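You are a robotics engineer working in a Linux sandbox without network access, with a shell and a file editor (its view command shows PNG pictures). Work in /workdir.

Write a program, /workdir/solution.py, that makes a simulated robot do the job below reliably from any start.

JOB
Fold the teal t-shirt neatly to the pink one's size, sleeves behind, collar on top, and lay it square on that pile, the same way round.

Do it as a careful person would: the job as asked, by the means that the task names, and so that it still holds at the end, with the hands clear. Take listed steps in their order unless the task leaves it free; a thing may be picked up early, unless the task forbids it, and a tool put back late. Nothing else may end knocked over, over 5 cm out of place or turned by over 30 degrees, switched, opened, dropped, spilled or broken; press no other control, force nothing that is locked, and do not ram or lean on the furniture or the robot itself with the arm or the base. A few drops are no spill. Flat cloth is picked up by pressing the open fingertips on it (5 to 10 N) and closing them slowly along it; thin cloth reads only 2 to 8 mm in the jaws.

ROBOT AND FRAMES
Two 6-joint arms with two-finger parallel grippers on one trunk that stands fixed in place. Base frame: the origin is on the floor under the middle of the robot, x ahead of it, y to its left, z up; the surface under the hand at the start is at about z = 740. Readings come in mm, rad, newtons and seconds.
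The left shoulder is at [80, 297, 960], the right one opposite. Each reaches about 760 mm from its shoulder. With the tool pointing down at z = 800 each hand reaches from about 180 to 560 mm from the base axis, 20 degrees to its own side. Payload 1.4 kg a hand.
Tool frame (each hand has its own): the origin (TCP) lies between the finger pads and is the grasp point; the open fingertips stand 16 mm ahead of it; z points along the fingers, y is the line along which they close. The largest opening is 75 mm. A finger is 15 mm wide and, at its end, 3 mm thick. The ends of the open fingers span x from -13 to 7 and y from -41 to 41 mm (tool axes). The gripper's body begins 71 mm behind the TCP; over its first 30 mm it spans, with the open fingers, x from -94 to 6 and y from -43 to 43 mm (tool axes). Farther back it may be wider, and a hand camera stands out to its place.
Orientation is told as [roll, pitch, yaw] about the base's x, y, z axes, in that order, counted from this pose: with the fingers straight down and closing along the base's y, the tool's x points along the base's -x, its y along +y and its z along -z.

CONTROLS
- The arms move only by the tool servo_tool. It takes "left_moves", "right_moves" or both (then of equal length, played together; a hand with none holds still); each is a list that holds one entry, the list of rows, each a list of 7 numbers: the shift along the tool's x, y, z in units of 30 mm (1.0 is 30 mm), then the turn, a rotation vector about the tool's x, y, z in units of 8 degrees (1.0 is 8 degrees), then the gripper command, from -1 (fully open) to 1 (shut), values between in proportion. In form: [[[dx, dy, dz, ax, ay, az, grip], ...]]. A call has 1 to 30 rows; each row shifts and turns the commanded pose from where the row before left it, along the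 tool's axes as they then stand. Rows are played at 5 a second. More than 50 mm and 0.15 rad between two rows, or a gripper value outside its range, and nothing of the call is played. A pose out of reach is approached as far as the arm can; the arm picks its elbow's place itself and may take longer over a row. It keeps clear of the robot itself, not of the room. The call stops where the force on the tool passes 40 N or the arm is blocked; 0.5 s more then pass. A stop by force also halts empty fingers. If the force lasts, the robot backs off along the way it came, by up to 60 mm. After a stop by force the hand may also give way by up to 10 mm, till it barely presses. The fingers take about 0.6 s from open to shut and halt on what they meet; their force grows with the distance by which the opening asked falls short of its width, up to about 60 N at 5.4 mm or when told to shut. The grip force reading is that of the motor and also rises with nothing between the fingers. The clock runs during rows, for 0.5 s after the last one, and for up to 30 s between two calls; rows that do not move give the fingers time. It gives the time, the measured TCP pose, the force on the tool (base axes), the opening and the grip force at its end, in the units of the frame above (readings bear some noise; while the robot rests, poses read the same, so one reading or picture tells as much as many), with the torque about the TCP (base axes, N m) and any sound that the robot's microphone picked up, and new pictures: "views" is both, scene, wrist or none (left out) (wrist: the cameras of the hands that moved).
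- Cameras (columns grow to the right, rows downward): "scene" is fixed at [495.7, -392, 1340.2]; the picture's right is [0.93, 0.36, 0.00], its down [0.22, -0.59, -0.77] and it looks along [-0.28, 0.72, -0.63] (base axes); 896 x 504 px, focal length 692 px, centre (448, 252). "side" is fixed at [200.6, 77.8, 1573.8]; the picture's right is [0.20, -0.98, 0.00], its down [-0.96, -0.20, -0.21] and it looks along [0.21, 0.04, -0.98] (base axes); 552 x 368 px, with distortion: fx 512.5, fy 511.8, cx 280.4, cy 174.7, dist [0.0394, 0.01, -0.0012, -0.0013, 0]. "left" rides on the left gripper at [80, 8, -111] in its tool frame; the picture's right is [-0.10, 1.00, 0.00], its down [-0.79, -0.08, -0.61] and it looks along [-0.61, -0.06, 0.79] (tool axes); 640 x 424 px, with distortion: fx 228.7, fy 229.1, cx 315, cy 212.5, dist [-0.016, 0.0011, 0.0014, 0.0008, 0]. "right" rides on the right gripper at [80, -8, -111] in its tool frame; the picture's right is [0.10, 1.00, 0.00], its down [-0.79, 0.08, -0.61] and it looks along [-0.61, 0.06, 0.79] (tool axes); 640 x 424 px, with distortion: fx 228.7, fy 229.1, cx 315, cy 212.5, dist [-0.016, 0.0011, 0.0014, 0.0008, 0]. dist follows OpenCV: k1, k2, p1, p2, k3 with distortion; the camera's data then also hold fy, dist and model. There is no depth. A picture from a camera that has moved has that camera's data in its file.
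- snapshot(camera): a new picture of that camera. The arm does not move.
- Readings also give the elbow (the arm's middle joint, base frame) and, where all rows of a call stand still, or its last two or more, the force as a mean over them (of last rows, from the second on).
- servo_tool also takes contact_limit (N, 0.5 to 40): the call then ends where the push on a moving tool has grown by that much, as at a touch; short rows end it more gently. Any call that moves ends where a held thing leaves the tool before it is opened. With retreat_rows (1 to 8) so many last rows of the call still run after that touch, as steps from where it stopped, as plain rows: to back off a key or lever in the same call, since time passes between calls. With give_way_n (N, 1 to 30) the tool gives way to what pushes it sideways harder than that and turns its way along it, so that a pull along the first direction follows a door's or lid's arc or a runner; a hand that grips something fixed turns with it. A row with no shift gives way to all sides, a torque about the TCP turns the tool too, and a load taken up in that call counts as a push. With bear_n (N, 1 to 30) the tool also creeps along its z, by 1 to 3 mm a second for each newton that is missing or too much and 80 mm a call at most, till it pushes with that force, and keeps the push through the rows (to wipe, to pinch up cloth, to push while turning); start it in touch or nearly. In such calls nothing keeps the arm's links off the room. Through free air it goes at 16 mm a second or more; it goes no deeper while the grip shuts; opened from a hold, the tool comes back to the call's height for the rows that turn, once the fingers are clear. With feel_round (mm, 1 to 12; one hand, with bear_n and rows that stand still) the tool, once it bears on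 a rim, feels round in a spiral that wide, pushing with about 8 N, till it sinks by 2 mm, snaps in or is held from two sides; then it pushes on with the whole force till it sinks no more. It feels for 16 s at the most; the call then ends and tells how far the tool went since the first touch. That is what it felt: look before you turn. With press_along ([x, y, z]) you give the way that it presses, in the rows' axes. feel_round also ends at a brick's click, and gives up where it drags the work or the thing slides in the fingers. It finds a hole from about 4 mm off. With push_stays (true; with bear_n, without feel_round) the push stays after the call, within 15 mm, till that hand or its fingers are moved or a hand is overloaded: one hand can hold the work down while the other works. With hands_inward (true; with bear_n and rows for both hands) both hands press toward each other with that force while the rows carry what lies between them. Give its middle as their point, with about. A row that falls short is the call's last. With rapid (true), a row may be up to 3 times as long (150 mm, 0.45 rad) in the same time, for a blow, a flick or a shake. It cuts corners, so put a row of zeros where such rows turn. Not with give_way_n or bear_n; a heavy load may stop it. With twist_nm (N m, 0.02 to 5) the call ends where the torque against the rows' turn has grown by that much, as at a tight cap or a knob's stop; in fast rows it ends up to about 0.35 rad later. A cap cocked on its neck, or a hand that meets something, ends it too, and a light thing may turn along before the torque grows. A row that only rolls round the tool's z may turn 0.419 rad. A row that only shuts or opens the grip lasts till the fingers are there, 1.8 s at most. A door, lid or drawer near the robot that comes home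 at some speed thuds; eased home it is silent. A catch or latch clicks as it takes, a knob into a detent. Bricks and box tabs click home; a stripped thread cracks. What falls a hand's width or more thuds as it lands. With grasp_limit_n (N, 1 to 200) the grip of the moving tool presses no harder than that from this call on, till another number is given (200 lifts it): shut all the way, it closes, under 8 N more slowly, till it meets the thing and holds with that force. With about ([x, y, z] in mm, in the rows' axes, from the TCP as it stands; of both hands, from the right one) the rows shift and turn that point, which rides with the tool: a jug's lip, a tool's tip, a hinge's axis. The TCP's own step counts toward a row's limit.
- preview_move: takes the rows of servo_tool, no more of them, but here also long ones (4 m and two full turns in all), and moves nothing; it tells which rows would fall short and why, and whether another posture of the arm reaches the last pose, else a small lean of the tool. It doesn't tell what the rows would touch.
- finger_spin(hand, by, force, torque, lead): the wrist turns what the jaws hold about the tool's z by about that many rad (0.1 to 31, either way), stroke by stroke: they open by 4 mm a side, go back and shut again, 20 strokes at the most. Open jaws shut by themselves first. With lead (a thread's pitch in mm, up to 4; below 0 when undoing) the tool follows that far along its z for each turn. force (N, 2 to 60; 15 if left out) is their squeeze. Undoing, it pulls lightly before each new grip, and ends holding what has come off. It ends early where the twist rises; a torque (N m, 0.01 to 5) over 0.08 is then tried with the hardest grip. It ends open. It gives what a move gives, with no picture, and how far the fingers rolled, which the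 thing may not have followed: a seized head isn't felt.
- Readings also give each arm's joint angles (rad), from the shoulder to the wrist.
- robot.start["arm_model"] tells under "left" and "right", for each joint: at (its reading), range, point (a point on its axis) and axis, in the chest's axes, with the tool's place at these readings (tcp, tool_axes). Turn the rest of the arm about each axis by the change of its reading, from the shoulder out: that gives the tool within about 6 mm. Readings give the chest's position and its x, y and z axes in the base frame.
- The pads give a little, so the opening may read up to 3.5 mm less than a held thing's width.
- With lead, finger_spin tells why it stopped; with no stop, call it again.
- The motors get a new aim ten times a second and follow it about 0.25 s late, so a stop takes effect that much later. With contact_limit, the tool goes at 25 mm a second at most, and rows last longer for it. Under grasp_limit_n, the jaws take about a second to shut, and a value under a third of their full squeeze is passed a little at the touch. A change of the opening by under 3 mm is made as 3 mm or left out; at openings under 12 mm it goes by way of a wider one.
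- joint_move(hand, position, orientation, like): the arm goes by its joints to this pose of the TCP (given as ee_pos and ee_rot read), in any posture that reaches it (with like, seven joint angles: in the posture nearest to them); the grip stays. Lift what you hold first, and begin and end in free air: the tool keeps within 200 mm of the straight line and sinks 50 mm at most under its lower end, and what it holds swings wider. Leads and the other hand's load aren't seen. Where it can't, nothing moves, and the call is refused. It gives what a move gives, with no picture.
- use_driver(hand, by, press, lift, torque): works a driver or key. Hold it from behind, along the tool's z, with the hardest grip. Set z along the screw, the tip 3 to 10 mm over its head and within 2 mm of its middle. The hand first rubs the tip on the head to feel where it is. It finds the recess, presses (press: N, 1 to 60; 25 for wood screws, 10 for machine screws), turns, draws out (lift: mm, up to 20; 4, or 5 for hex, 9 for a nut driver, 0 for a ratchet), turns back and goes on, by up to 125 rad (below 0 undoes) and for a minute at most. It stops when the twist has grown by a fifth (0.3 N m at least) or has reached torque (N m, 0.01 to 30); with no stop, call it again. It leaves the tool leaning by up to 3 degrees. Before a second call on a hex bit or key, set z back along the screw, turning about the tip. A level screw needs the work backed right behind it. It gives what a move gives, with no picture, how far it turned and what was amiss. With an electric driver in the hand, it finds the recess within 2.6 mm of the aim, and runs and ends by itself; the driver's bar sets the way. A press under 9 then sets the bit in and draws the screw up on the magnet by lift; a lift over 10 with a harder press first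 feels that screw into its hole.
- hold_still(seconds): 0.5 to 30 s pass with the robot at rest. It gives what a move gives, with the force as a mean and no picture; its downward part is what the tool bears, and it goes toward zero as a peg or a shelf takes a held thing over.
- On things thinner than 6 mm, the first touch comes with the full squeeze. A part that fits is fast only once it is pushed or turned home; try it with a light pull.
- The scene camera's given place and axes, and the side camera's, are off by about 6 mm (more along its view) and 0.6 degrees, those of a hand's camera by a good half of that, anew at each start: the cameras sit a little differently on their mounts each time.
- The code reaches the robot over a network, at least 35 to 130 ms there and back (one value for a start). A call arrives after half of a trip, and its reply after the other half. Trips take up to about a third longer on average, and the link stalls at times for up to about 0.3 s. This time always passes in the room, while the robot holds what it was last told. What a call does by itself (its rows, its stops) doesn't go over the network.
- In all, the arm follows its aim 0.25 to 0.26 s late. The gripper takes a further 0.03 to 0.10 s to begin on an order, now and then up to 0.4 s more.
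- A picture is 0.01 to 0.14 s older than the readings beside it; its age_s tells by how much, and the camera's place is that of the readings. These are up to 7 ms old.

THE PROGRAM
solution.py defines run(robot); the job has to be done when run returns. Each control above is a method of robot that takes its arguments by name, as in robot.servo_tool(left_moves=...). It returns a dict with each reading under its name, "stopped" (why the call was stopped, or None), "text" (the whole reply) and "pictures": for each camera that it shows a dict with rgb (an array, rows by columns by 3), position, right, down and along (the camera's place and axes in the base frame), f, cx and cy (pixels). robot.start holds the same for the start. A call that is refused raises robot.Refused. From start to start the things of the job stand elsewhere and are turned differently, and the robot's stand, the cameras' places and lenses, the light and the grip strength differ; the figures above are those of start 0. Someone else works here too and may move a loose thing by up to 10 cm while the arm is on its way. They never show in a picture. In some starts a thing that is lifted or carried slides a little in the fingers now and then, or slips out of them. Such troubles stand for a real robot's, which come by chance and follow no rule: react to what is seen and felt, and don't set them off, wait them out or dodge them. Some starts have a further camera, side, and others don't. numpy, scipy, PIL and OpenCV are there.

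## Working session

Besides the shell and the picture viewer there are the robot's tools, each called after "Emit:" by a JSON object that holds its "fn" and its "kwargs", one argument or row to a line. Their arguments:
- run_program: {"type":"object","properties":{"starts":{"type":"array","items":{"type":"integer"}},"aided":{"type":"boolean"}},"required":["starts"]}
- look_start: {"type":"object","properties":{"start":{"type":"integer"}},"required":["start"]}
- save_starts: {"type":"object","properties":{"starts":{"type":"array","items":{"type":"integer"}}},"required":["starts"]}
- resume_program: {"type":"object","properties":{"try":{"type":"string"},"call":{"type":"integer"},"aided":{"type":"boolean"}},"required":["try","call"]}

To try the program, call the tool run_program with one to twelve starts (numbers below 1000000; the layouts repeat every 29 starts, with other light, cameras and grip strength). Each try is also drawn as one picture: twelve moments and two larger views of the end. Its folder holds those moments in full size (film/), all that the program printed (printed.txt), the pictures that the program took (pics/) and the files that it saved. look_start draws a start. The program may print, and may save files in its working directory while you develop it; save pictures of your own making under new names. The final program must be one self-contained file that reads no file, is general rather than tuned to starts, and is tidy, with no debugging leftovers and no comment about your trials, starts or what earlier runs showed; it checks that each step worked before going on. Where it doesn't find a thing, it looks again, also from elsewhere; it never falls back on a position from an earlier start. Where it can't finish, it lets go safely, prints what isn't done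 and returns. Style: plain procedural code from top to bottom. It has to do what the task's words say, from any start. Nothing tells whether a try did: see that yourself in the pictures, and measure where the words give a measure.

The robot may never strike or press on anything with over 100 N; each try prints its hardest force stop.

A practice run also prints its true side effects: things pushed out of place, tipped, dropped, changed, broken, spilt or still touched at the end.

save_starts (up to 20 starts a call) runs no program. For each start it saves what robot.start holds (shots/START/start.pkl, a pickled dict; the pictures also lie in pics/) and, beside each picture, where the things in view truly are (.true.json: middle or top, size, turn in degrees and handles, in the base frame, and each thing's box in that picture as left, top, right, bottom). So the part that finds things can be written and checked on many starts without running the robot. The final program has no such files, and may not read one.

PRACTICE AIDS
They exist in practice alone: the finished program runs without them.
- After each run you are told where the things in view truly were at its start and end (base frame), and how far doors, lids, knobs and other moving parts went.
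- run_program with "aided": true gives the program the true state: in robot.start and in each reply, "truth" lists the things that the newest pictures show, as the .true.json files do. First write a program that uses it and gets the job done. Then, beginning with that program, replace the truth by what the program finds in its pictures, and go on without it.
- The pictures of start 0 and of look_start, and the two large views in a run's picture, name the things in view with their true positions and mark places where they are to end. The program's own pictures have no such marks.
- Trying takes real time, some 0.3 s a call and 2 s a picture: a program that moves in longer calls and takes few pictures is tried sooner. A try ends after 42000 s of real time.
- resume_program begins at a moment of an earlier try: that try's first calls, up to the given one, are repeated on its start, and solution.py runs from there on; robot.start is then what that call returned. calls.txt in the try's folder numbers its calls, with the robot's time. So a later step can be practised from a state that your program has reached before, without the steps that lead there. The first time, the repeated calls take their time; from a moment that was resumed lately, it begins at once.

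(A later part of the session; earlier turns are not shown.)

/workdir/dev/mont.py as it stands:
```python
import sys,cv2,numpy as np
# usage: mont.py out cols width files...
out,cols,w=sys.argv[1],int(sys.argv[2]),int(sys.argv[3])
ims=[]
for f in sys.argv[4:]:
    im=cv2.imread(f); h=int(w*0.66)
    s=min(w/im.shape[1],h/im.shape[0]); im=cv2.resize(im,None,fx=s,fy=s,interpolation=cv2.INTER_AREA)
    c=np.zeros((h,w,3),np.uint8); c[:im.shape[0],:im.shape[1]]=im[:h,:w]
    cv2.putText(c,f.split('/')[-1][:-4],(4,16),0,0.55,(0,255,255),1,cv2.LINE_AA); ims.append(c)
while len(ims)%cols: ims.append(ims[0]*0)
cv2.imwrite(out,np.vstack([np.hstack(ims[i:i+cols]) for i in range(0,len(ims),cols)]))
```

Emit:
{"fn": "run_program", "kwargs": {
  "starts": [21,19,26],
  "aided": true
}}

```text
start 21: the program ran to its end; ended at 67 s after 35 calls; force stops 0; side effects: none; picture: runs/005_start21/film.png
truly, at the start (base frame, mm): teal t-shirt middle [447.0, 95.0, 742.0], its own corners (two of the hem, then the upper outer ends) [[187.0, 277.0, 742.0], [187.0, -87.0, 743.0], [574.0, -180.0, 743.0], [574.0, 369.0, 743.0]], the middle of its top edge [671.0, 95.0, 742.0], 100% lying open; folded pink t-shirt middle [396.0, -340.0, 771.0], turned -78.0 degrees; folded grey t-shirt middle [396.0, -330.0, 750.0], turned -80.0 degrees
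truly, at the end (base frame, mm): teal t-shirt middle [426.0, -334.0, 788.0], its own corners (two of the hem, then the upper outer ends) [[434.0, -220.0, 765.0], [435.0, -449.0, 761.0], [493.0, -455.0, 741.0], [457.0, -216.0, 771.0]], the middle of its top edge [569.0, -298.0, 750.0], 37% lying open; folded pink t-shirt middle [396.0, -340.0, 771.0], turned -78.0 degrees; folded grey t-shirt middle [396.0, -330.0, 750.0], turned -80.0 degrees; white card box inner wall middle [313.0, -488.0, 741.0], turned to 0.0 degrees (shut 90.0, open 0.0); white card box wall top middle [313.0, -510.0, 741.0], turned to 0.0 degrees (shut 90.0, open 0.0); white card box front wall middle [313.0, -533.0, 741.0], turned to -0.0 degrees (shut 90.0, open 0.0); white card box left front ear middle [413.0, -532.0, 741.0], turned to 0.0 degrees (shut 90.0, open 0.0); brown heat tape middle [483.0, -520.0, 748.0], turned -90.0 degrees; white card box right front ear middle [212.0, -532.0, 741.0], turned to 0.0 degrees (shut 90.0, open 0.0); white card box middle [313.0, -623.0, 741.0], turned 180.0 degrees; white card box left side middle [413.0, -623.0, 741.0], turned to 0.0 degrees (shut 90.0, open 0.0); blue tin middle [483.0, -610.0, 748.0], turned -90.0 degrees; white card box right side middle [212.0, -623.0, 741.0], turned to 0.0 degrees (shut 90.0, open 0.0); white card box back wall middle [313.0, -714.0, 741.0], turned to -0.0 degrees (shut 90.0, open 0.0); white card box left back ear middle [413.0, -713.0, 741.0], turned to 0.0 degrees (shut 90.0, open 0.0); yellow carton middle [483.0, -705.0, 748.0], turned -85.0 degrees
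truly, parts that move: white card box inner wall turns from 90 (shut) to 0 (open) degrees: 0 at the start, 0 to 0 on the way, 0 at the end; white card box wall top turns from 90 (shut) to 0 (open) degrees: 0 at the start, 0 to 0 on the way, 0 at the end; white card box right front ear turns from 90 (shut) to 0 (open) degrees: 0 at the start, 0 to 0 on the way, 0 at the end; white card box front wall turns from 90 (shut) to 0 (open) degrees: -0 at the start, -0 to -0 on the way, -0 at the end; white card box left front ear turns from 90 (shut) to 0 (open) degrees: 0 at the start, 0 to 0 on the way, 0 at the end; white card box right side turns from 90 (shut) to 0 (open) degrees: 0 at the start, 0 to 0 on the way, 0 at the end; white card box left side turns from 90 (shut) to 0 (open) degrees: 0 at the start, 0 to 0 on the way, 0 at the end; white card box left back ear turns from 90 (shut) to 0 (open) degrees: 0 at the start, 0 to 0 on the way, 0 at the end
7.9] F [-1.2 -1.2  4.1] w 30.1 gf 0.0 
C shut     t=50.4 l [442.8 147.  760. ] [  2.  -31.1 -91. ] F [-1.1  0.5  7.2] w 2.1 gf 51.1 
C shut     t=50.4 r [446.9 -20.8 762.9] [ -2.3 -32.9  79. ] F [-2.4 -1.8  7.7] w 2.4 gf 51.4 
C lift     t=53.2 l [ 433.6  148.2 1032.2] [  2.3 -30.  -91.4] F [-2.7  0.9 -3.1] w 2.1 gf 51.1 
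C lift     t=53.2 r [ 433.3  -26.1 1025.1] [  2.4 -27.5  77.2] F [-3.6 -3.1 -3.2] w 2.4 gf 51.2 
      err {'left': [-0.5, -2.2, -16.4], 'right': [-0.0, 3.7, -23.8]}
   TRUE [[389.0, 205.0, 829.0], [415.0, -84.0, 849.0], [399.0, -50.0, 764.0], [408.0, 179.0, 796.0]] [513.0, 62.0, 746.0] 1026.0 0.2 wall 568
C over     t=57.1 l [ 490.7 -218.  1036.8] [  32.7  -59.8 -102.3] F [-2.1  1.7 -1.8] w 2.1 gf 51.2 
C over     t=57.1 r [ 522.4 -402.2 1050.5] [-25.7 -22.3  99.4] F [-1.3 -0.1 -1.4] w 2.1 gf 50.7 
      err {'left': [-1.2, 2.8, -3.7], 'right': [-3.9, -0.6, 2.4]}
   TRUE [[464.0, -206.0, 810.0], [501.0, -456.0, 877.0], [495.0, -439.0, 793.0], [481.0, -215.0, 791.0]] [587.0, -297.0, 749.0] 1040.0 0.17 wall 625
C lay      t=60.8 l [ 280.7 -281.3  818.1] [  2.3 -34.  -78.5] F [ 4.  -8.   2.1] w 2.1 gf 50.9 
C lay      t=60.8 r [ 313.3 -452.6  805.7] [ 11.2 -28.1  64. ] F [2.8 0.1 1.7] w 2.1 gf 51.2 
      err {'left': [15.2, -6.5, 11.8], 'right': [11.8, -0.7, -1.2]}
   TRUE [[439.0, -216.0, 766.0], [436.0, -450.0, 762.0], [493.0, -455.0, 741.0], [462.0, -216.0, 771.0]] [571.0, -300.0, 751.0] 835.0 0.37 wall 684
C open     t=62.0 l [ 276.  -281.9  815.7] [  2.  -33.4 -78.4] F [-0.1  2.6  1. ] w 22.0 gf 0.2 
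C open     t=62.0 r [ 312.5 -451.9  805.9] [ 11.6 -28.   63.5] F [ 1.2 -0.2  1.5] w 22.0 gf 0.1 
   margin C off left [0.03, 0.02, -0.11, -1.0]
C off      t=63.5 l [ 244.7 -288.1  854.5] [  1.3 -33.1 -78.4] F [-0.3  3.9  0.2] w 22.0 gf 0.1 
C off      t=63.5 r [ 280.  -455.2  848. ] [ 13.2 -27.7  62.3] F [ 1.   1.  -2.8] w 22.0 gf 0.0 
      err {'left': [-3.3, -0.3, -6.2], 'right': [-4.5, 2.6, -2.9]}
   TRUE [[434.0, -220.0, 765.0], [435.0, -449.0, 761.0], [493.0, -455.0, 741.0], [457.0, -216.0, 771.0]] [569.0, -298.0, 750.0] 834.0 0.37 wall 732
end        t=66.7 l [300.6  99.1 962. ] [ 0.5  0.3 -0.1] F [-0.7  0.7 -1.1] w 22.0 gf 0.1 
end        t=66.7 r [ 334.3 -343.5  947. ] [-0.2 -0.4  0.2] F [-4.2  0.7 -2.4] w 22.0 gf 0.0 
      err {'left': [0.6, -0.9, -4.0], 'right': [-1.7, -3.5, 1.0]}
   TRUE [[434.0, -220.0, 765.0], [435.0, -449.0, 761.0], [493.0, -455.0, 741.0], [457.0, -216.0, 771.0]] [569.0, -298.0, 750.0] 834.0 0.37 wall 742

start 19: the program ran to its end; ended at 25 s after 14 calls; force stops 0; side effects: none; picture: runs/005_start19/film.png
truly, at the start (base frame, mm): teal t-shirt middle [447.0, 95.0, 742.0], its own corners (two of the hem, then the upper outer ends) [[187.0, 277.0, 742.0], [187.0, -87.0, 743.0], [574.0, -180.0, 743.0], [574.0, 369.0, 743.0]], the middle of its top edge [671.0, 95.0, 742.0], 100% lying open; folded pink t-shirt middle [335.0, -276.0, 771.0], turned -100.0 degrees; folded grey t-shirt middle [333.0, -279.0, 750.0], turned -102.0 degrees
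truly, at the end (base frame, mm): teal t-shirt middle [592.0, -6.0, 759.0], its own corners (two of the hem, then the upper outer ends) [[465.0, 153.0, 742.0], [466.0, -189.0, 752.0], [646.0, 45.0, 770.0], [693.0, -36.0, 741.0]], the middle of its top edge [686.0, 7.0, 765.0], 31% lying open; folded pink t-shirt middle [335.0, -276.0, 771.0], turned -100.0 degrees; folded grey t-shirt middle [333.0, -279.0, 750.0], turned -102.0 degrees; white card box inner wall middle [313.0, -488.0, 741.0], turned to 0.0 degrees (shut 90.0, open 0.0); white card box wall top middle [313.0, -510.0, 741.0], turned to 0.0 degrees (shut 90.0, open 0.0); white card box right front ear middle [212.0, -532.0, 741.0], turned to 0.0 degrees (shut 90.0, open 0.0); white card box front wall middle [313.0, -533.0, 741.0], turned to -0.0 degrees (shut 90.0, open 0.0); white card box left front ear middle [413.0, -532.0, 741.0], turned to 0.0 degrees (shut 90.0, open 0.0); brown heat tape middle [483.0, -520.0, 748.0], turned -90.0 degrees; white card box right side middle [212.0, -623.0, 741.0], turned to 0.0 degrees (shut 90.0, open 0.0); white card box middle [313.0, -623.0, 741.0], turned 180.0 degrees; white card box left side middle [413.0, -623.0, 741.0], turned to 0.0 degrees (shut 90.0, open 0.0); blue tin middle [483.0, -610.0, 748.0], turned -90.0 degrees; white card box right back ear middle [212.0, -713.0, 741.0], turned to 0.0 degrees (shut 90.0, open 0.0); white card box back wall middle [313.0, -714.0, 741.0], turned to -0.0 degrees (shut 90.0, open 0.0)
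truly, parts that move: white card box inner wall turns from 90 (shut) to 0 (open) degrees: 0 at the start, 0 to 0 on the way, 0 at the end; white card box wall top turns from 90 (shut) to 0 (open) degrees: 0 at the start, 0 to 0 on the way, 0 at the end; white card box right front ear turns from 90 (shut) to 0 (open) degrees: 0 at the start, 0 to 0 on the way, 0 at the end; white card box front wall turns from 90 (shut) to 0 (open) degrees: -0 at the start, -0 to -0 on the way, -0 at the end; white card box left front ear turns from 90 (shut) to 0 (open) degrees: 0 at the start, 0 to 0 on the way, 0 at the end; white card box right side turns from 90 (shut) to 0 (open) degrees: 0 at the start, 0 to 0 on the way, 0 at the end; white card box left side turns from 90 (shut) to 0 (open) degrees: 0 at the start, 0 to 0 on the way, 0 at the end; white card box right back ear turns from 90 (shut) to 0 (open) degrees: 0 at the start, 0 to 0 on the way, 0 at the end
] F [-1.8  4.4 -4.6] w 0.0 gf 40.1 
A lift     t=12.2 r [ 625.4  -38.8 1038.8] [ -1.7 -51.1  28. ] F [-1.4  0.9 -0.5] w 2.2 gf 51.6 
   !! right hand out of reach, approached as far as the arm can: row 11 (row 11: the arm is stretched; short by 36.0 mm and 0.052 rad)
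      err {'right': [8.6, 22.5, -92.7], 'left': [-3.1, 4.4, -30.1]}
   TRUE [[350.0, 188.0, 742.0], [388.0, -175.0, 742.0], [640.0, -44.0, 862.0], [731.0, 87.0, 741.0]] [698.0, -44.0, 930.0] 1027.0 0.53 wall 197
   margin A lay1 right [-0.05, 0.08, 0.15, 0.2, 0.22, 0.22, 0.2, 0.17, 0.16, 0.19, 0.2, 0.19, 0.16, 0.14]
A lay1     t=15.7 l [213.  110.7 959.1] [  0.3 -14.9 -24.5] F [ 1.  -2.5  0.3] w 0.0 gf 40.2 
A lay1     t=15.7 r [618.2  99.8 961.7] [  6.5 -59.7  22.6] F [-4.  -3.  -0.3] w 2.2 gf 52.2 
      err {'right': [0.6, -3.0, 9.6], 'left': [-2.2, -1.1, -1.4]}
   TRUE [[458.0, 156.0, 742.0], [472.0, -182.0, 753.0], [651.0, 66.0, 791.0], [694.0, -19.0, 741.0]] [691.0, 108.0, 850.0] 951.0 0.33 wall 258
A lay2     t=18.9 l [213.3 -74.2 782.6] [ -0.3 -14.9 -25.5] F [-0.9  3.7  0.2] w 0.0 gf 39.4 
A lay2     t=18.9 r [628.2 -76.9 775.9] [  0.8 -36.1  26.2] F [-2.1  0.   2.2] w 2.2 gf 52.0 
   !! left hand out of reach, approached as far as the arm can: row 12 (row 12: the arm would meet the robot's body; short by 7.0 mm and 0.0 rad)
      err {'right': [6.2, 17.2, 12.6], 'left': [-1.9, 14.0, 17.1]}
   TRUE [[465.0, 153.0, 742.0], [467.0, -189.0, 752.0], [647.0, 38.0, 775.0], [694.0, -34.0, 741.0]] [686.0, 0.0, 764.0] 809.0 0.31 wall 320
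A open     t=20.1 l [213.4 -74.2 782.9] [ -0.2 -15.  -25.6] F [0.1 1.7 0.9] w 21.9 gf 0.0 
A open     t=20.1 r [627.5 -78.  773.3] [  0.7 -36.   26.1] F [2.2 1.2 1. ] w 22.3 gf 0.1 
A off      t=21.5 l [ 213.3 -103.   820.5] [  0.1 -14.6 -25.8] F [-0.1  1.1 -0.6] w 21.9 gf 0.1 
A off      t=21.5 r [ 624.7 -109.4  808.9] [  0.5 -34.6  26.1] F [-6.2 -1.5 -0.7] w 22.3 gf 0.0 
      err {'left': [-0.1, -0.2, -7.4], 'right': [-2.8, -2.8, -9.4]}
   TRUE [[465.0, 153.0, 742.0], [466.0, -189.0, 752.0], [646.0, 45.0, 770.0], [693.0, -36.0, 741.0]] [686.0, 7.0, 765.0] 808.0 0.31 wall 378
park       t=24.5 l [327.4 301.4 967.5] [-0.5 -0.9  0.2] F [-1.9  0.2 -0.8] w 21.9 gf 0.0 
park       t=24.5 r [ 253.7 -331.5  969.6] [ 0.4 -0.3  0.5] F [ 0.5  1.  -2.2] w 22.3 gf 0.0 
      err {'left': [-2.6, 1.4, 1.5], 'right': [3.7, -1.5, 3.6]}
   TRUE [[465.0, 153.0, 742.0], [466.0, -189.0, 752.0], [646.0, 45.0, 770.0], [693.0, -36.0, 741.0]] [686.0, 7.0, 765.0] 808.0 0.31 wall 394

start 26: the program ran to its end; ended at 37 s after 18 calls; force stops 0; side effects: none; picture: runs/005_start26/film.png
truly, at the start (base frame, mm): teal t-shirt middle [447.0, 95.0, 742.0], its own corners (two of the hem, then the upper outer ends) [[187.0, 277.0, 742.0], [187.0, -87.0, 743.0], [574.0, -180.0, 743.0], [574.0, 369.0, 743.0]], the middle of its top edge [671.0, 95.0, 742.0], 100% lying open; folded pink t-shirt middle [360.0, -336.0, 771.0], turned -76.0 degrees; folded grey t-shirt middle [359.0, -327.0, 750.0], turned -79.0 degrees
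truly, at the end (base frame, mm): teal t-shirt middle [368.0, 84.0, 750.0], its own corners (two of the hem, then the upper outer ends) [[303.0, 269.0, 742.0], [242.0, -75.0, 749.0], [352.0, -164.0, 748.0], [337.0, 206.0, 784.0]], the middle of its top edge [277.0, 96.0, 742.0], 46% lying open; folded pink t-shirt middle [360.0, -336.0, 771.0], turned -76.0 degrees; folded grey t-shirt middle [359.0, -327.0, 750.0], turned -79.0 degrees; white card box inner wall middle [313.0, -488.0, 741.0], turned to 0.0 degrees (shut 90.0, open 0.0); white card box wall top middle [313.0, -510.0, 741.0], turned to 0.0 degrees (shut 90.0, open 0.0); white card box right front ear middle [212.0, -532.0, 741.0], turned to 0.0 degrees (shut 90.0, open 0.0); white card box front wall middle [313.0, -533.0, 741.0], turned to -0.0 degrees (shut 90.0, open 0.0); white card box left front ear middle [413.0, -532.0, 741.0], turned to 0.0 degrees (shut 90.0, open 0.0); brown heat tape middle [483.0, -520.0, 748.0], turned -90.0 degrees; white card box right side middle [212.0, -623.0, 741.0], turned to 0.0 degrees (shut 90.0, open 0.0); white card box middle [313.0, -623.0, 741.0], turned 180.0 degrees; white card box left side middle [413.0, -623.0, 741.0], turned to 0.0 degrees (shut 90.0, open 0.0); blue tin middle [483.0, -610.0, 748.0], turned -90.0 degrees; white card box right back ear middle [212.0, -713.0, 741.0], turned to 0.0 degrees (shut 90.0, open 0.0)
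truly, parts that move: white card box inner wall turns from 90 (shut) to 0 (open) degrees: 0 at the start, 0 to 0 on the way, 0 at the end; white card box wall top turns from 90 (shut) to 0 (open) degrees: 0 at the start, 0 to 0 on the way, 0 at the end; white card box right front ear turns from 90 (shut) to 0 (open) degrees: 0 at the start, 0 to 0 on the way, 0 at the end; white card box front wall turns from 90 (shut) to 0 (open) degrees: -0 at the start, -0 to -0 on the way, -0 at the end; white card box left front ear turns from 90 (shut) to 0 (open) degrees: 0 at the start, 0 to 0 on the way, 0 at the end; white card box right side turns from 90 (shut) to 0 (open) degrees: 0 at the start, 0 to 0 on the way, 0 at the end; white card box left side turns from 90 (shut) to 0 (open) degrees: 0 at the start, 0 to 0 on the way, 0 at the end; white card box right back ear turns from 90 (shut) to 0 (open) degrees: 0 at the start, 0 to 0 on the way, 0 at the end
4.0], [185.0, -108.0, 830.0], [188.0, 281.0, 830.0]] [234.0, 97.0, 761.0] 998.0 0.12 wall 243
H lay      t=16.4 l [457.6 262.2 768.7] [  0.   -9.8 -89.9] F [-4.7 -1.4  0.9] w 2.0 gf 54.9 
H lay      t=16.4 r [459.3 -70.7 769.4] [ -0.5 -10.5  90.2] F [-4.4 -2.   0.9] w 2.3 gf 55.5 
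      err {'left': [-2.4, 2.4, 2.9], 'right': [-0.7, -0.9, 3.6]}
   TRUE [[241.0, 273.0, 742.0], [237.0, -87.0, 744.0], [346.0, -174.0, 748.0], [317.0, 296.0, 768.0]] [274.0, 88.0, 742.0] 771.0 0.53 wall 347
H open     t=17.6 l [459.6 262.3 769.5] [  0.3  -9.7 -90. ] F [-1.7 -0.3 -0.3] w 21.8 gf 0.1 
H open     t=17.6 r [457.9 -72.5 767.8] [ -0.4 -10.   90.2] F [-7.1 -3.2  0.8] w 22.2 gf 0.1 
H off      t=18.9 l [488.6 264.9 808.9] [ -0.4  -9.6 -89.5] F [-1.4 -0.2 -1.8] w 21.8 gf 0.0 
H off      t=18.9 r [484.3 -74.8 809.2] [ 0.2 -9.4 89.9] F [-4.3 -1.3 -0.5] w 22.2 gf 0.0 
      err {'left': [0.4, 2.6, -5.6], 'right': [-2.2, -2.3, -3.6]}
park       t=22.4 l [332.1 300.7 966.8] [ 0.2 -0.8 -0.5] F [ 0.6  0.9 -1.3] w 21.8 gf 0.1 
park       t=22.4 r [ 253.3 -330.4  966. ] [ 0.3 -0.5  0.2] F [-0.7  0.3 -0.3] w 22.2 gf 0.1 
      err {'left': [2.1, 0.7, 0.8], 'right': [3.3, -0.4, 0.0]}
   TRUE [[242.0, 276.0, 742.0], [239.0, -83.0, 743.0], [348.0, -170.0, 748.0], [318.0, 298.0, 768.0]] [275.0, 91.0, 742.0] 771.0 0.54 wall 396
S over     t=24.3 l [406.6 257.9 783.6] [-0.1 -0.5  0.5] F [ 0.  -0.2  0.4] w 29.6 gf 0.0 
      err {'left': [1.6, 1.9, 5.6]}
S press    t=26.4 l [405.6 258.9 760.4] [ 0.  -0.2  0.7] F [-4.1  0.2  4.2] w 29.6 gf 0.1 
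S shut     t=29.8 l [405.8 257.8 759.1] [ 0.3 -0.2  0.2] F [ 0.7 -0.1  9. ] w 2.7 gf 55.0 
S fold     t=32.6 l [402.7 146.9 765.1] [-0.1  0.3  0.3] F [1.1 0.6 3.2] w 2.7 gf 55.1 
      err {'left': [-2.3, 3.9, -5.9]}
   TRUE [[304.0, 265.0, 744.0], [241.0, -77.0, 749.0], [351.0, -165.0, 748.0], [339.0, 204.0, 788.0]] [276.0, 94.0, 742.0] 794.0 0.45 wall 581
S open     t=33.9 l [402.1 145.3 764.2] [0.  0.4 0.3] F [-1.2  0.5  4.4] w 21.8 gf 0.0 
S off      t=35.2 l [401.2 117.2 796.5] [0.2 0.9 0.3] F [-3.2  1.3 -1.4] w 21.8 gf 0.0 
      err {'left': [-0.9, 0.5, -12.7]}
park       t=37.2 l [328.9 298.9 965.7] [-0.2 -0.1 -0.3] F [-0.1 -0.7 -1.4] w 21.8 gf 0.1 
park       t=37.2 r [ 250.6 -329.8  966.8] [0.3 0.  0. ] F [1.6 0.6 0.7] w 22.2 gf 0.0 
      err {'left': [-1.1, -1.1, -0.3], 'right': [0.6, 0.2, 0.8]}
   TRUE [[303.0, 269.0, 742.0], [242.0, -75.0, 749.0], [352.0, -164.0, 748.0], [337.0, 206.0, 784.0]] [277.0, 96.0, 742.0] 799.0 0.46 wall 651
```

```bash
cd /workdir; ls runs; grep -h TRUE runs/*_start21/printed.txt | tail -1;  grep -h TRUE runs/*_start19/printed.txt | tail -1;  grep -h TRUE runs/*_start26/printed.txt | tail -1
```

```text
002_start1
004_start0
005_start19
005_start21
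005_start26
   TRUE [[434.0, -220.0, 765.0], [435.0, -449.0, 761.0], [493.0, -455.0, 741.0], [457.0, -216.0, 771.0]] [569.0, -298.0, 750.0] 834.0 0.37 wall 742
   TRUE [[465.0, 153.0, 742.0], [466.0, -189.0, 752.0], [646.0, 45.0, 770.0], [693.0, -36.0, 741.0]] [686.0, 7.0, 765.0] 808.0 0.31 wall 394
   TRUE [[303.0, 269.0, 742.0], [242.0, -75.0, 749.0], [352.0, -164.0, 748.0], [337.0, 206.0, 784.0]] [277.0, 96.0, 742.0] 799.0 0.46 wall 651
```

```bash
cd /workdir; P=runs/005_start21/pics; ls $P | grep png | tr '\n' ' '; grep -E "TRUE|shut|press|!!" runs/005_start21/printed.txt | cut -c1-150 | head -40; python3 dev/mont.py pics/m.png 4 480 $(ls $P/*side.png $P/*scene.png | sort | tail -n +3 | head -24)
```

```text
000_left.png 000_right.png 000_scene.png 000_side.png 003_left.png 003_right.png 005_left.png 005_right.png 005_scene.png 006_left.png 006_right.png 006_scene.png 007_side.png 008_left.png 008_right.png 008_scene.png 010_left.png 010_right.png 010_scene.png 011_side.png 012_left.png 012_right.png 012_scene.png 013_side.png 015_left.png 015_right.png 016_left.png 016_right.png 016_scene.png 017_left.png 017_right.png 017_scene.png 018_side.png 019_left.png 019_right.png 019_scene.png 021_left.png 021_right.png 021_scene.png 022_side.png 023_left.png 023_right.png 023_scene.png 024_side.png 026_left.png 026_right.png 028_left.png 028_right.png 028_scene.png 029_left.png 029_right.png 029_scene.png 030_side.png 031_left.png 031_right.png 031_scene.png 032_side.png 033_left.png 033_right.png 033_scene.png 035_left.png 035_right.png 035_scene.png 036_left.png 036_right.png 036_scene.png 037_side.png    !! left hand out of reach, approached as far as the arm can: row 7 (row 7: the arm would meet the robot's body; short by 3.0 mm and 0.0 rad)
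A press    t=6.0 l [220.3 -10.  778.2] [ -0.1 -14.9 -24.8] F [ 1.5 -0.2  7. ] w 29.7 gf 0.0 
A press    t=6.0 r [629.9 -14.1 766.1] [  0.  -35.9  26.9] F [-8.  -3.7  3.1] w 30.4 gf 0.1 
A shut     t=12.0 l [218.6 -11.8 777.3] [ -1.  -14.6 -24.8] F [ 2.8 -0.2  9.6] w 19.6 gf 0.1 
A shut     t=12.0 r [653.2  -0.4 765.7] [ -0.2 -42.1  27. ] F [ 0.  -0.2  6. ] w 19.6 gf 0.0 
   !! right hand out of reach, approached as far as the arm can: row 2 (row 2: the arm is stretched; short by 0.0 mm and 0.0 rad)
   !! right hand out of reach, approached as far as the arm can: row 5 (row 5: the arm is stretched; short by 11.0 mm and 0.017 rad)
   TRUE [[202.0, 258.0, 742.0], [223.0, -107.0, 742.0], [624.0, -128.0, 742.0], [592.0, 360.0, 742.0]] [669.0, 80.0, 743.0] 804.0 0.96 wall 233
   !! left hand out of reach, approached as far as the arm can: row 14 (row 14: the arm would meet the robot's body; short by 8.0 mm and 0.0 rad)
   TRUE [[234.0, 242.0, 742.0], [280.0, -117.0, 742.0], [658.0, -2.0, 741.0], [629.0, 286.0, 742.0]] [684.0, 1.0, 749.0] 766.0 0.8 wall 295
   TRUE [[234.0, 242.0, 742.0], [280.0, -117.0, 742.0], [658.0, -1.0, 741.0], [629.0, 286.0, 742.0]] [684.0, 2.0, 749.0] 767.0 0.8 wall 333
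   TRUE [[234.0, 242.0, 742.0], [280.0, -117.0, 742.0], [658.0, -1.0, 741.0], [629.0, 286.0, 742.0]] [684.0, 2.0, 749.0] 767.0 0.8 wall 341
   !! left hand out of reach, approached as far as the arm can: row 6 (row 6: the arm would meet the other arm; short by 4.0 mm and 0.0 rad)
B press    t=27.3 l [612.7 161.3 803.8] [ -0.8 -25.1 -14.5] F [-1.4  0.6  1.5] w 30.1 gf 0.1 
B press    t=27.3 r [218.2 141.4 802.4] [  0.7 -18.6  35.7] F [0.4 0.  1.2] w 29.4 gf 0.0 
B shut     t=30.3 l [616.3 164.3 766.6] [ -0.6 -25.5 -14.1] F [ 4.4 -1.2 -0.2] w 0.0 gf 39.4 
B shut     t=30.3 r [218.1 141.3 786.7] [  0.7 -18.9  35.7] F [0.8 1.3 4.6] w 0.0 gf 39.5 
   TRUE [[234.0, 242.0, 742.0], [280.0, -117.0, 742.0], [658.0, -1.0, 741.0], [629.0, 286.0, 742.0]] [684.0, 2.0, 749.0] 767.0 0.8 wall 378
   !! right hand out of reach, approached as far as the arm can: row 10 (row 10: the arm would meet the robot's body; short by 23.0 mm and 0.0 rad)
   TRUE [[234.0, 242.0, 742.0], [280.0, -117.0, 742.0], [658.0, -1.0, 741.0], [629.0, 286.0, 742.0]] [684.0, 2.0, 749.0] 767.0 0.8 wall 385
   !! right hand out of reach, approached as far as the arm can: row 3 (row 3: the arm would meet the other arm; short by 19.0 mm and 0.0 rad)
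   TRUE [[234.0, 242.0, 742.0], [280.0, -117.0, 742.0], [658.0, -1.0, 741.0], [629.0, 286.0, 742.0]] [684.0, 2.0, 749.0] 767.0 0.8 wall 392
   TRUE [[234.0, 242.0, 742.0], [280.0, -117.0, 742.0], [658.0, -1.0, 741.0], [629.0, 286.0, 742.0]] [684.0, 2.0, 749.0] 767.0 0.8 wall 398
C press    t=47.0 l [435.7 152.6 760.9] [  0.3 -29.9 -89.8] F [-4.5  0.3  5.2] w 29.7 gf 0.1 
C press    t=47.0 r [438.8 -28.  763.8] [ -0.9 -30.9  77.9] F [-1.2 -1.2  4.1] w 30.1 gf 0.0 
C shut     t=50.4 l [442.8 147.  760. ] [  2.  -31.1 -91. ] F [-1.1  0.5  7.2] w 2.1 gf 51.1 
C shut     t=50.4 r [446.9 -20.8 762.9] [ -2.3 -32.9  79. ] F [-2.4 -1.8  7.7] w 2.4 gf 51.4 
   TRUE [[389.0, 205.0, 829.0], [415.0, -84.0, 849.0], [399.0, -50.0, 764.0], [408.0, 179.0, 796.0]] [513.0, 62.0, 746.0] 1026.0 0.2 wall 568
   TRUE [[464.0, -206.0, 810.0], [501.0, -456.0, 877.0], [495.0, -439.0, 793.0], [481.0, -215.0, 791.0]] [587.0, -297.0, 749.0] 1040.0 0.17 wall 625
   TRUE [[439.0, -216.0, 766.0], [436.0, -450.0, 762.0], [493.0, -455.0, 741.0], [462.0, -216.0, 771.0]] [571.0, -300.0, 751.0] 835.0 0.37 wall 684
   TRUE [[434.0, -220.0, 765.0], [435.0, -449.0, 761.0], [493.0, -455.0, 741.0], [457.0, -216.0, 771.0]] [569.0, -298.0, 750.0] 834.0 0.37 wall 732
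   TRUE [[434.0, -220.0, 765.0], [435.0, -449.0, 761.0], [493.0, -455.0, 741.0], [457.0, -216.0, 771.0]] [569.0, -298.0, 750.0] 834.0 0.37 wall 742
```

View /workdir/pics/m.png

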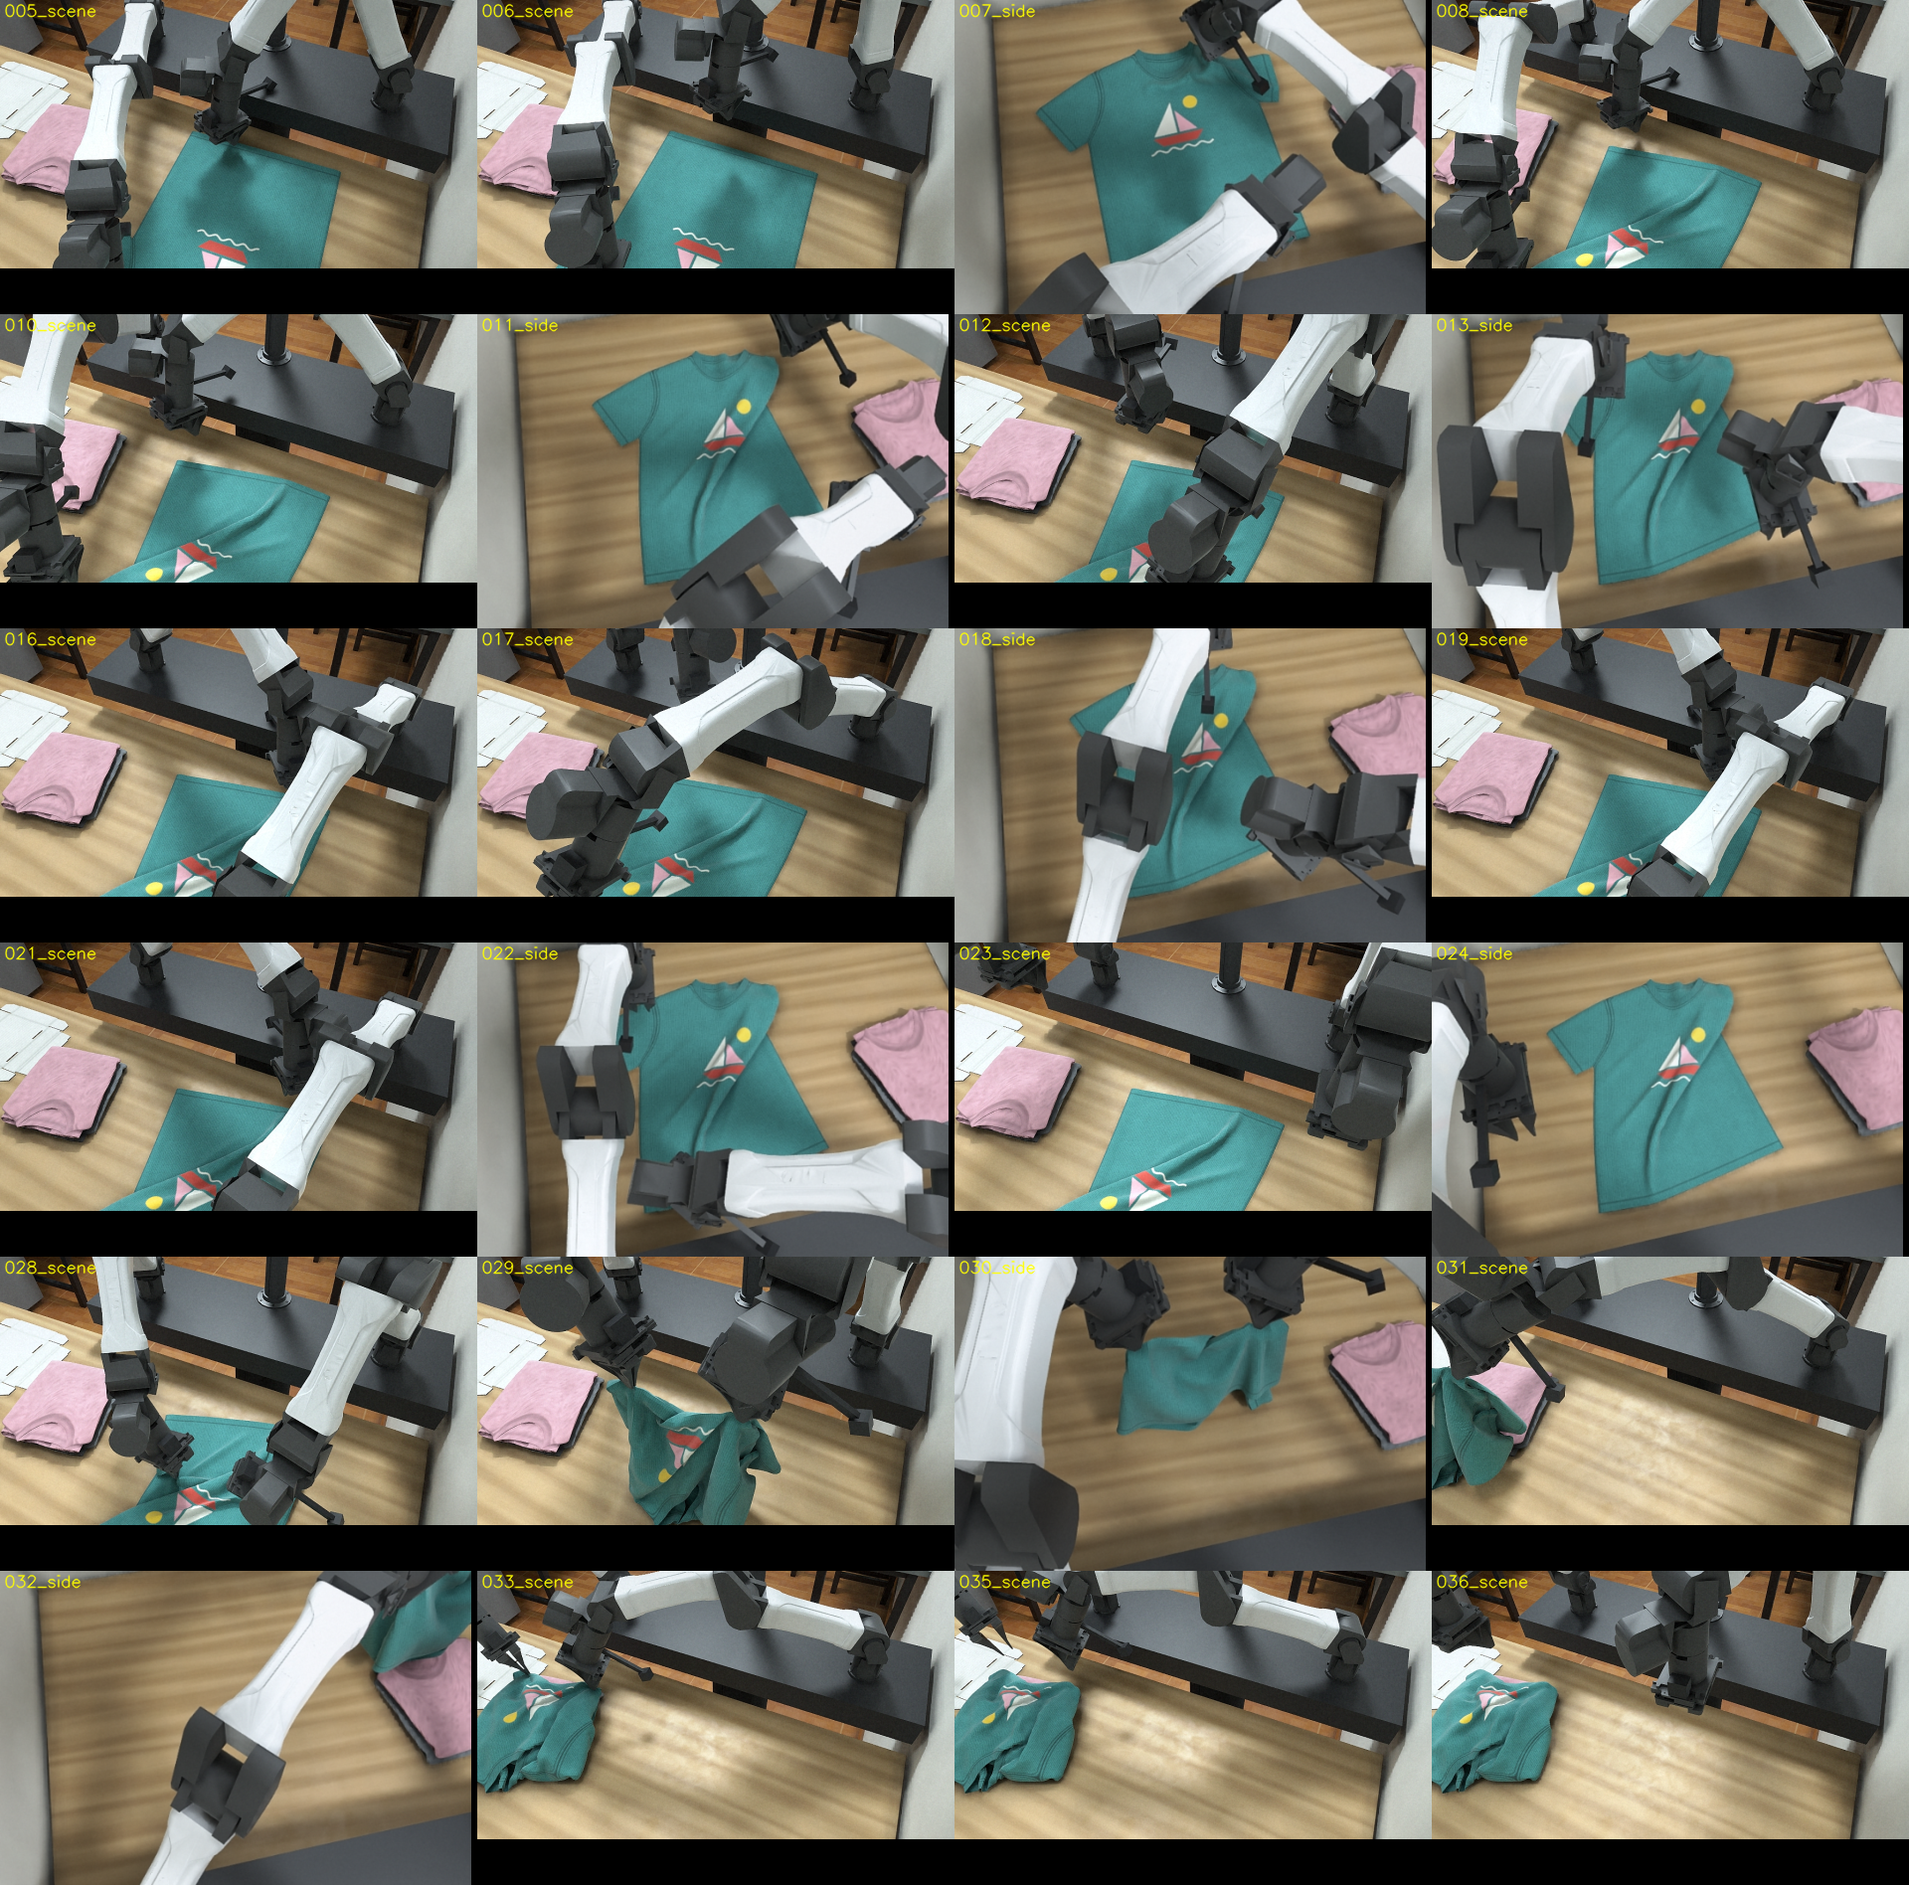

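```bash
cd /workdir; P=runs/005_start26/pics; ls $P | grep -E "side.png" | tr '\n' ' '; grep -E "H (shut|press|lift)|!!" runs/005_start26/printed.txt | cut -c1-150; python3 dev/mont.py pics/m.png 3 600 $P/004_left.png $P/004_right.png $P/005_scene.png $P/005_left.png $P/007_scene.png $P/010_scene.png $P/011_side.png $P/010_left.png $(ls $P/*side.png | tail -1)
```

```text
000_side.png 006_side.png 011_side.png 019_side.png H press    t=5.6 l [436.1 258.  758.9] [  0.3  -9.8 -89.8] F [-1.1 -0.4  3.3] w 29.6 gf 0.1 
H press    t=5.6 r [436.3 -64.8 760.1] [ -0.2 -10.   90. ] F [-1.7  0.1  2. ] w 30.4 gf 0.1 
H shut     t=8.6 l [438.8 257.9 757.7] [  0.8 -10.1 -90. ] F [-0.7  0.5  7.7] w 2.0 gf 55.0 
H shut     t=8.6 r [439.3 -63.3 759.4] [ -0.9 -10.5  89.9] F [-2.  -1.7  6.9] w 2.3 gf 54.5 
H lift     t=12.5 l [ 212.5  258.2 1008.9] [  6.6 -12.5 -91.7] F [ 1.1  1.2 -0.8] w 2.0 gf 55.1 
H lift     t=12.5 r [ 216.5  -67.9 1005.9] [  0.9 -10.   90.3] F [ 1.3  0.7 -0.6] w 2.3 gf 55.3 
```

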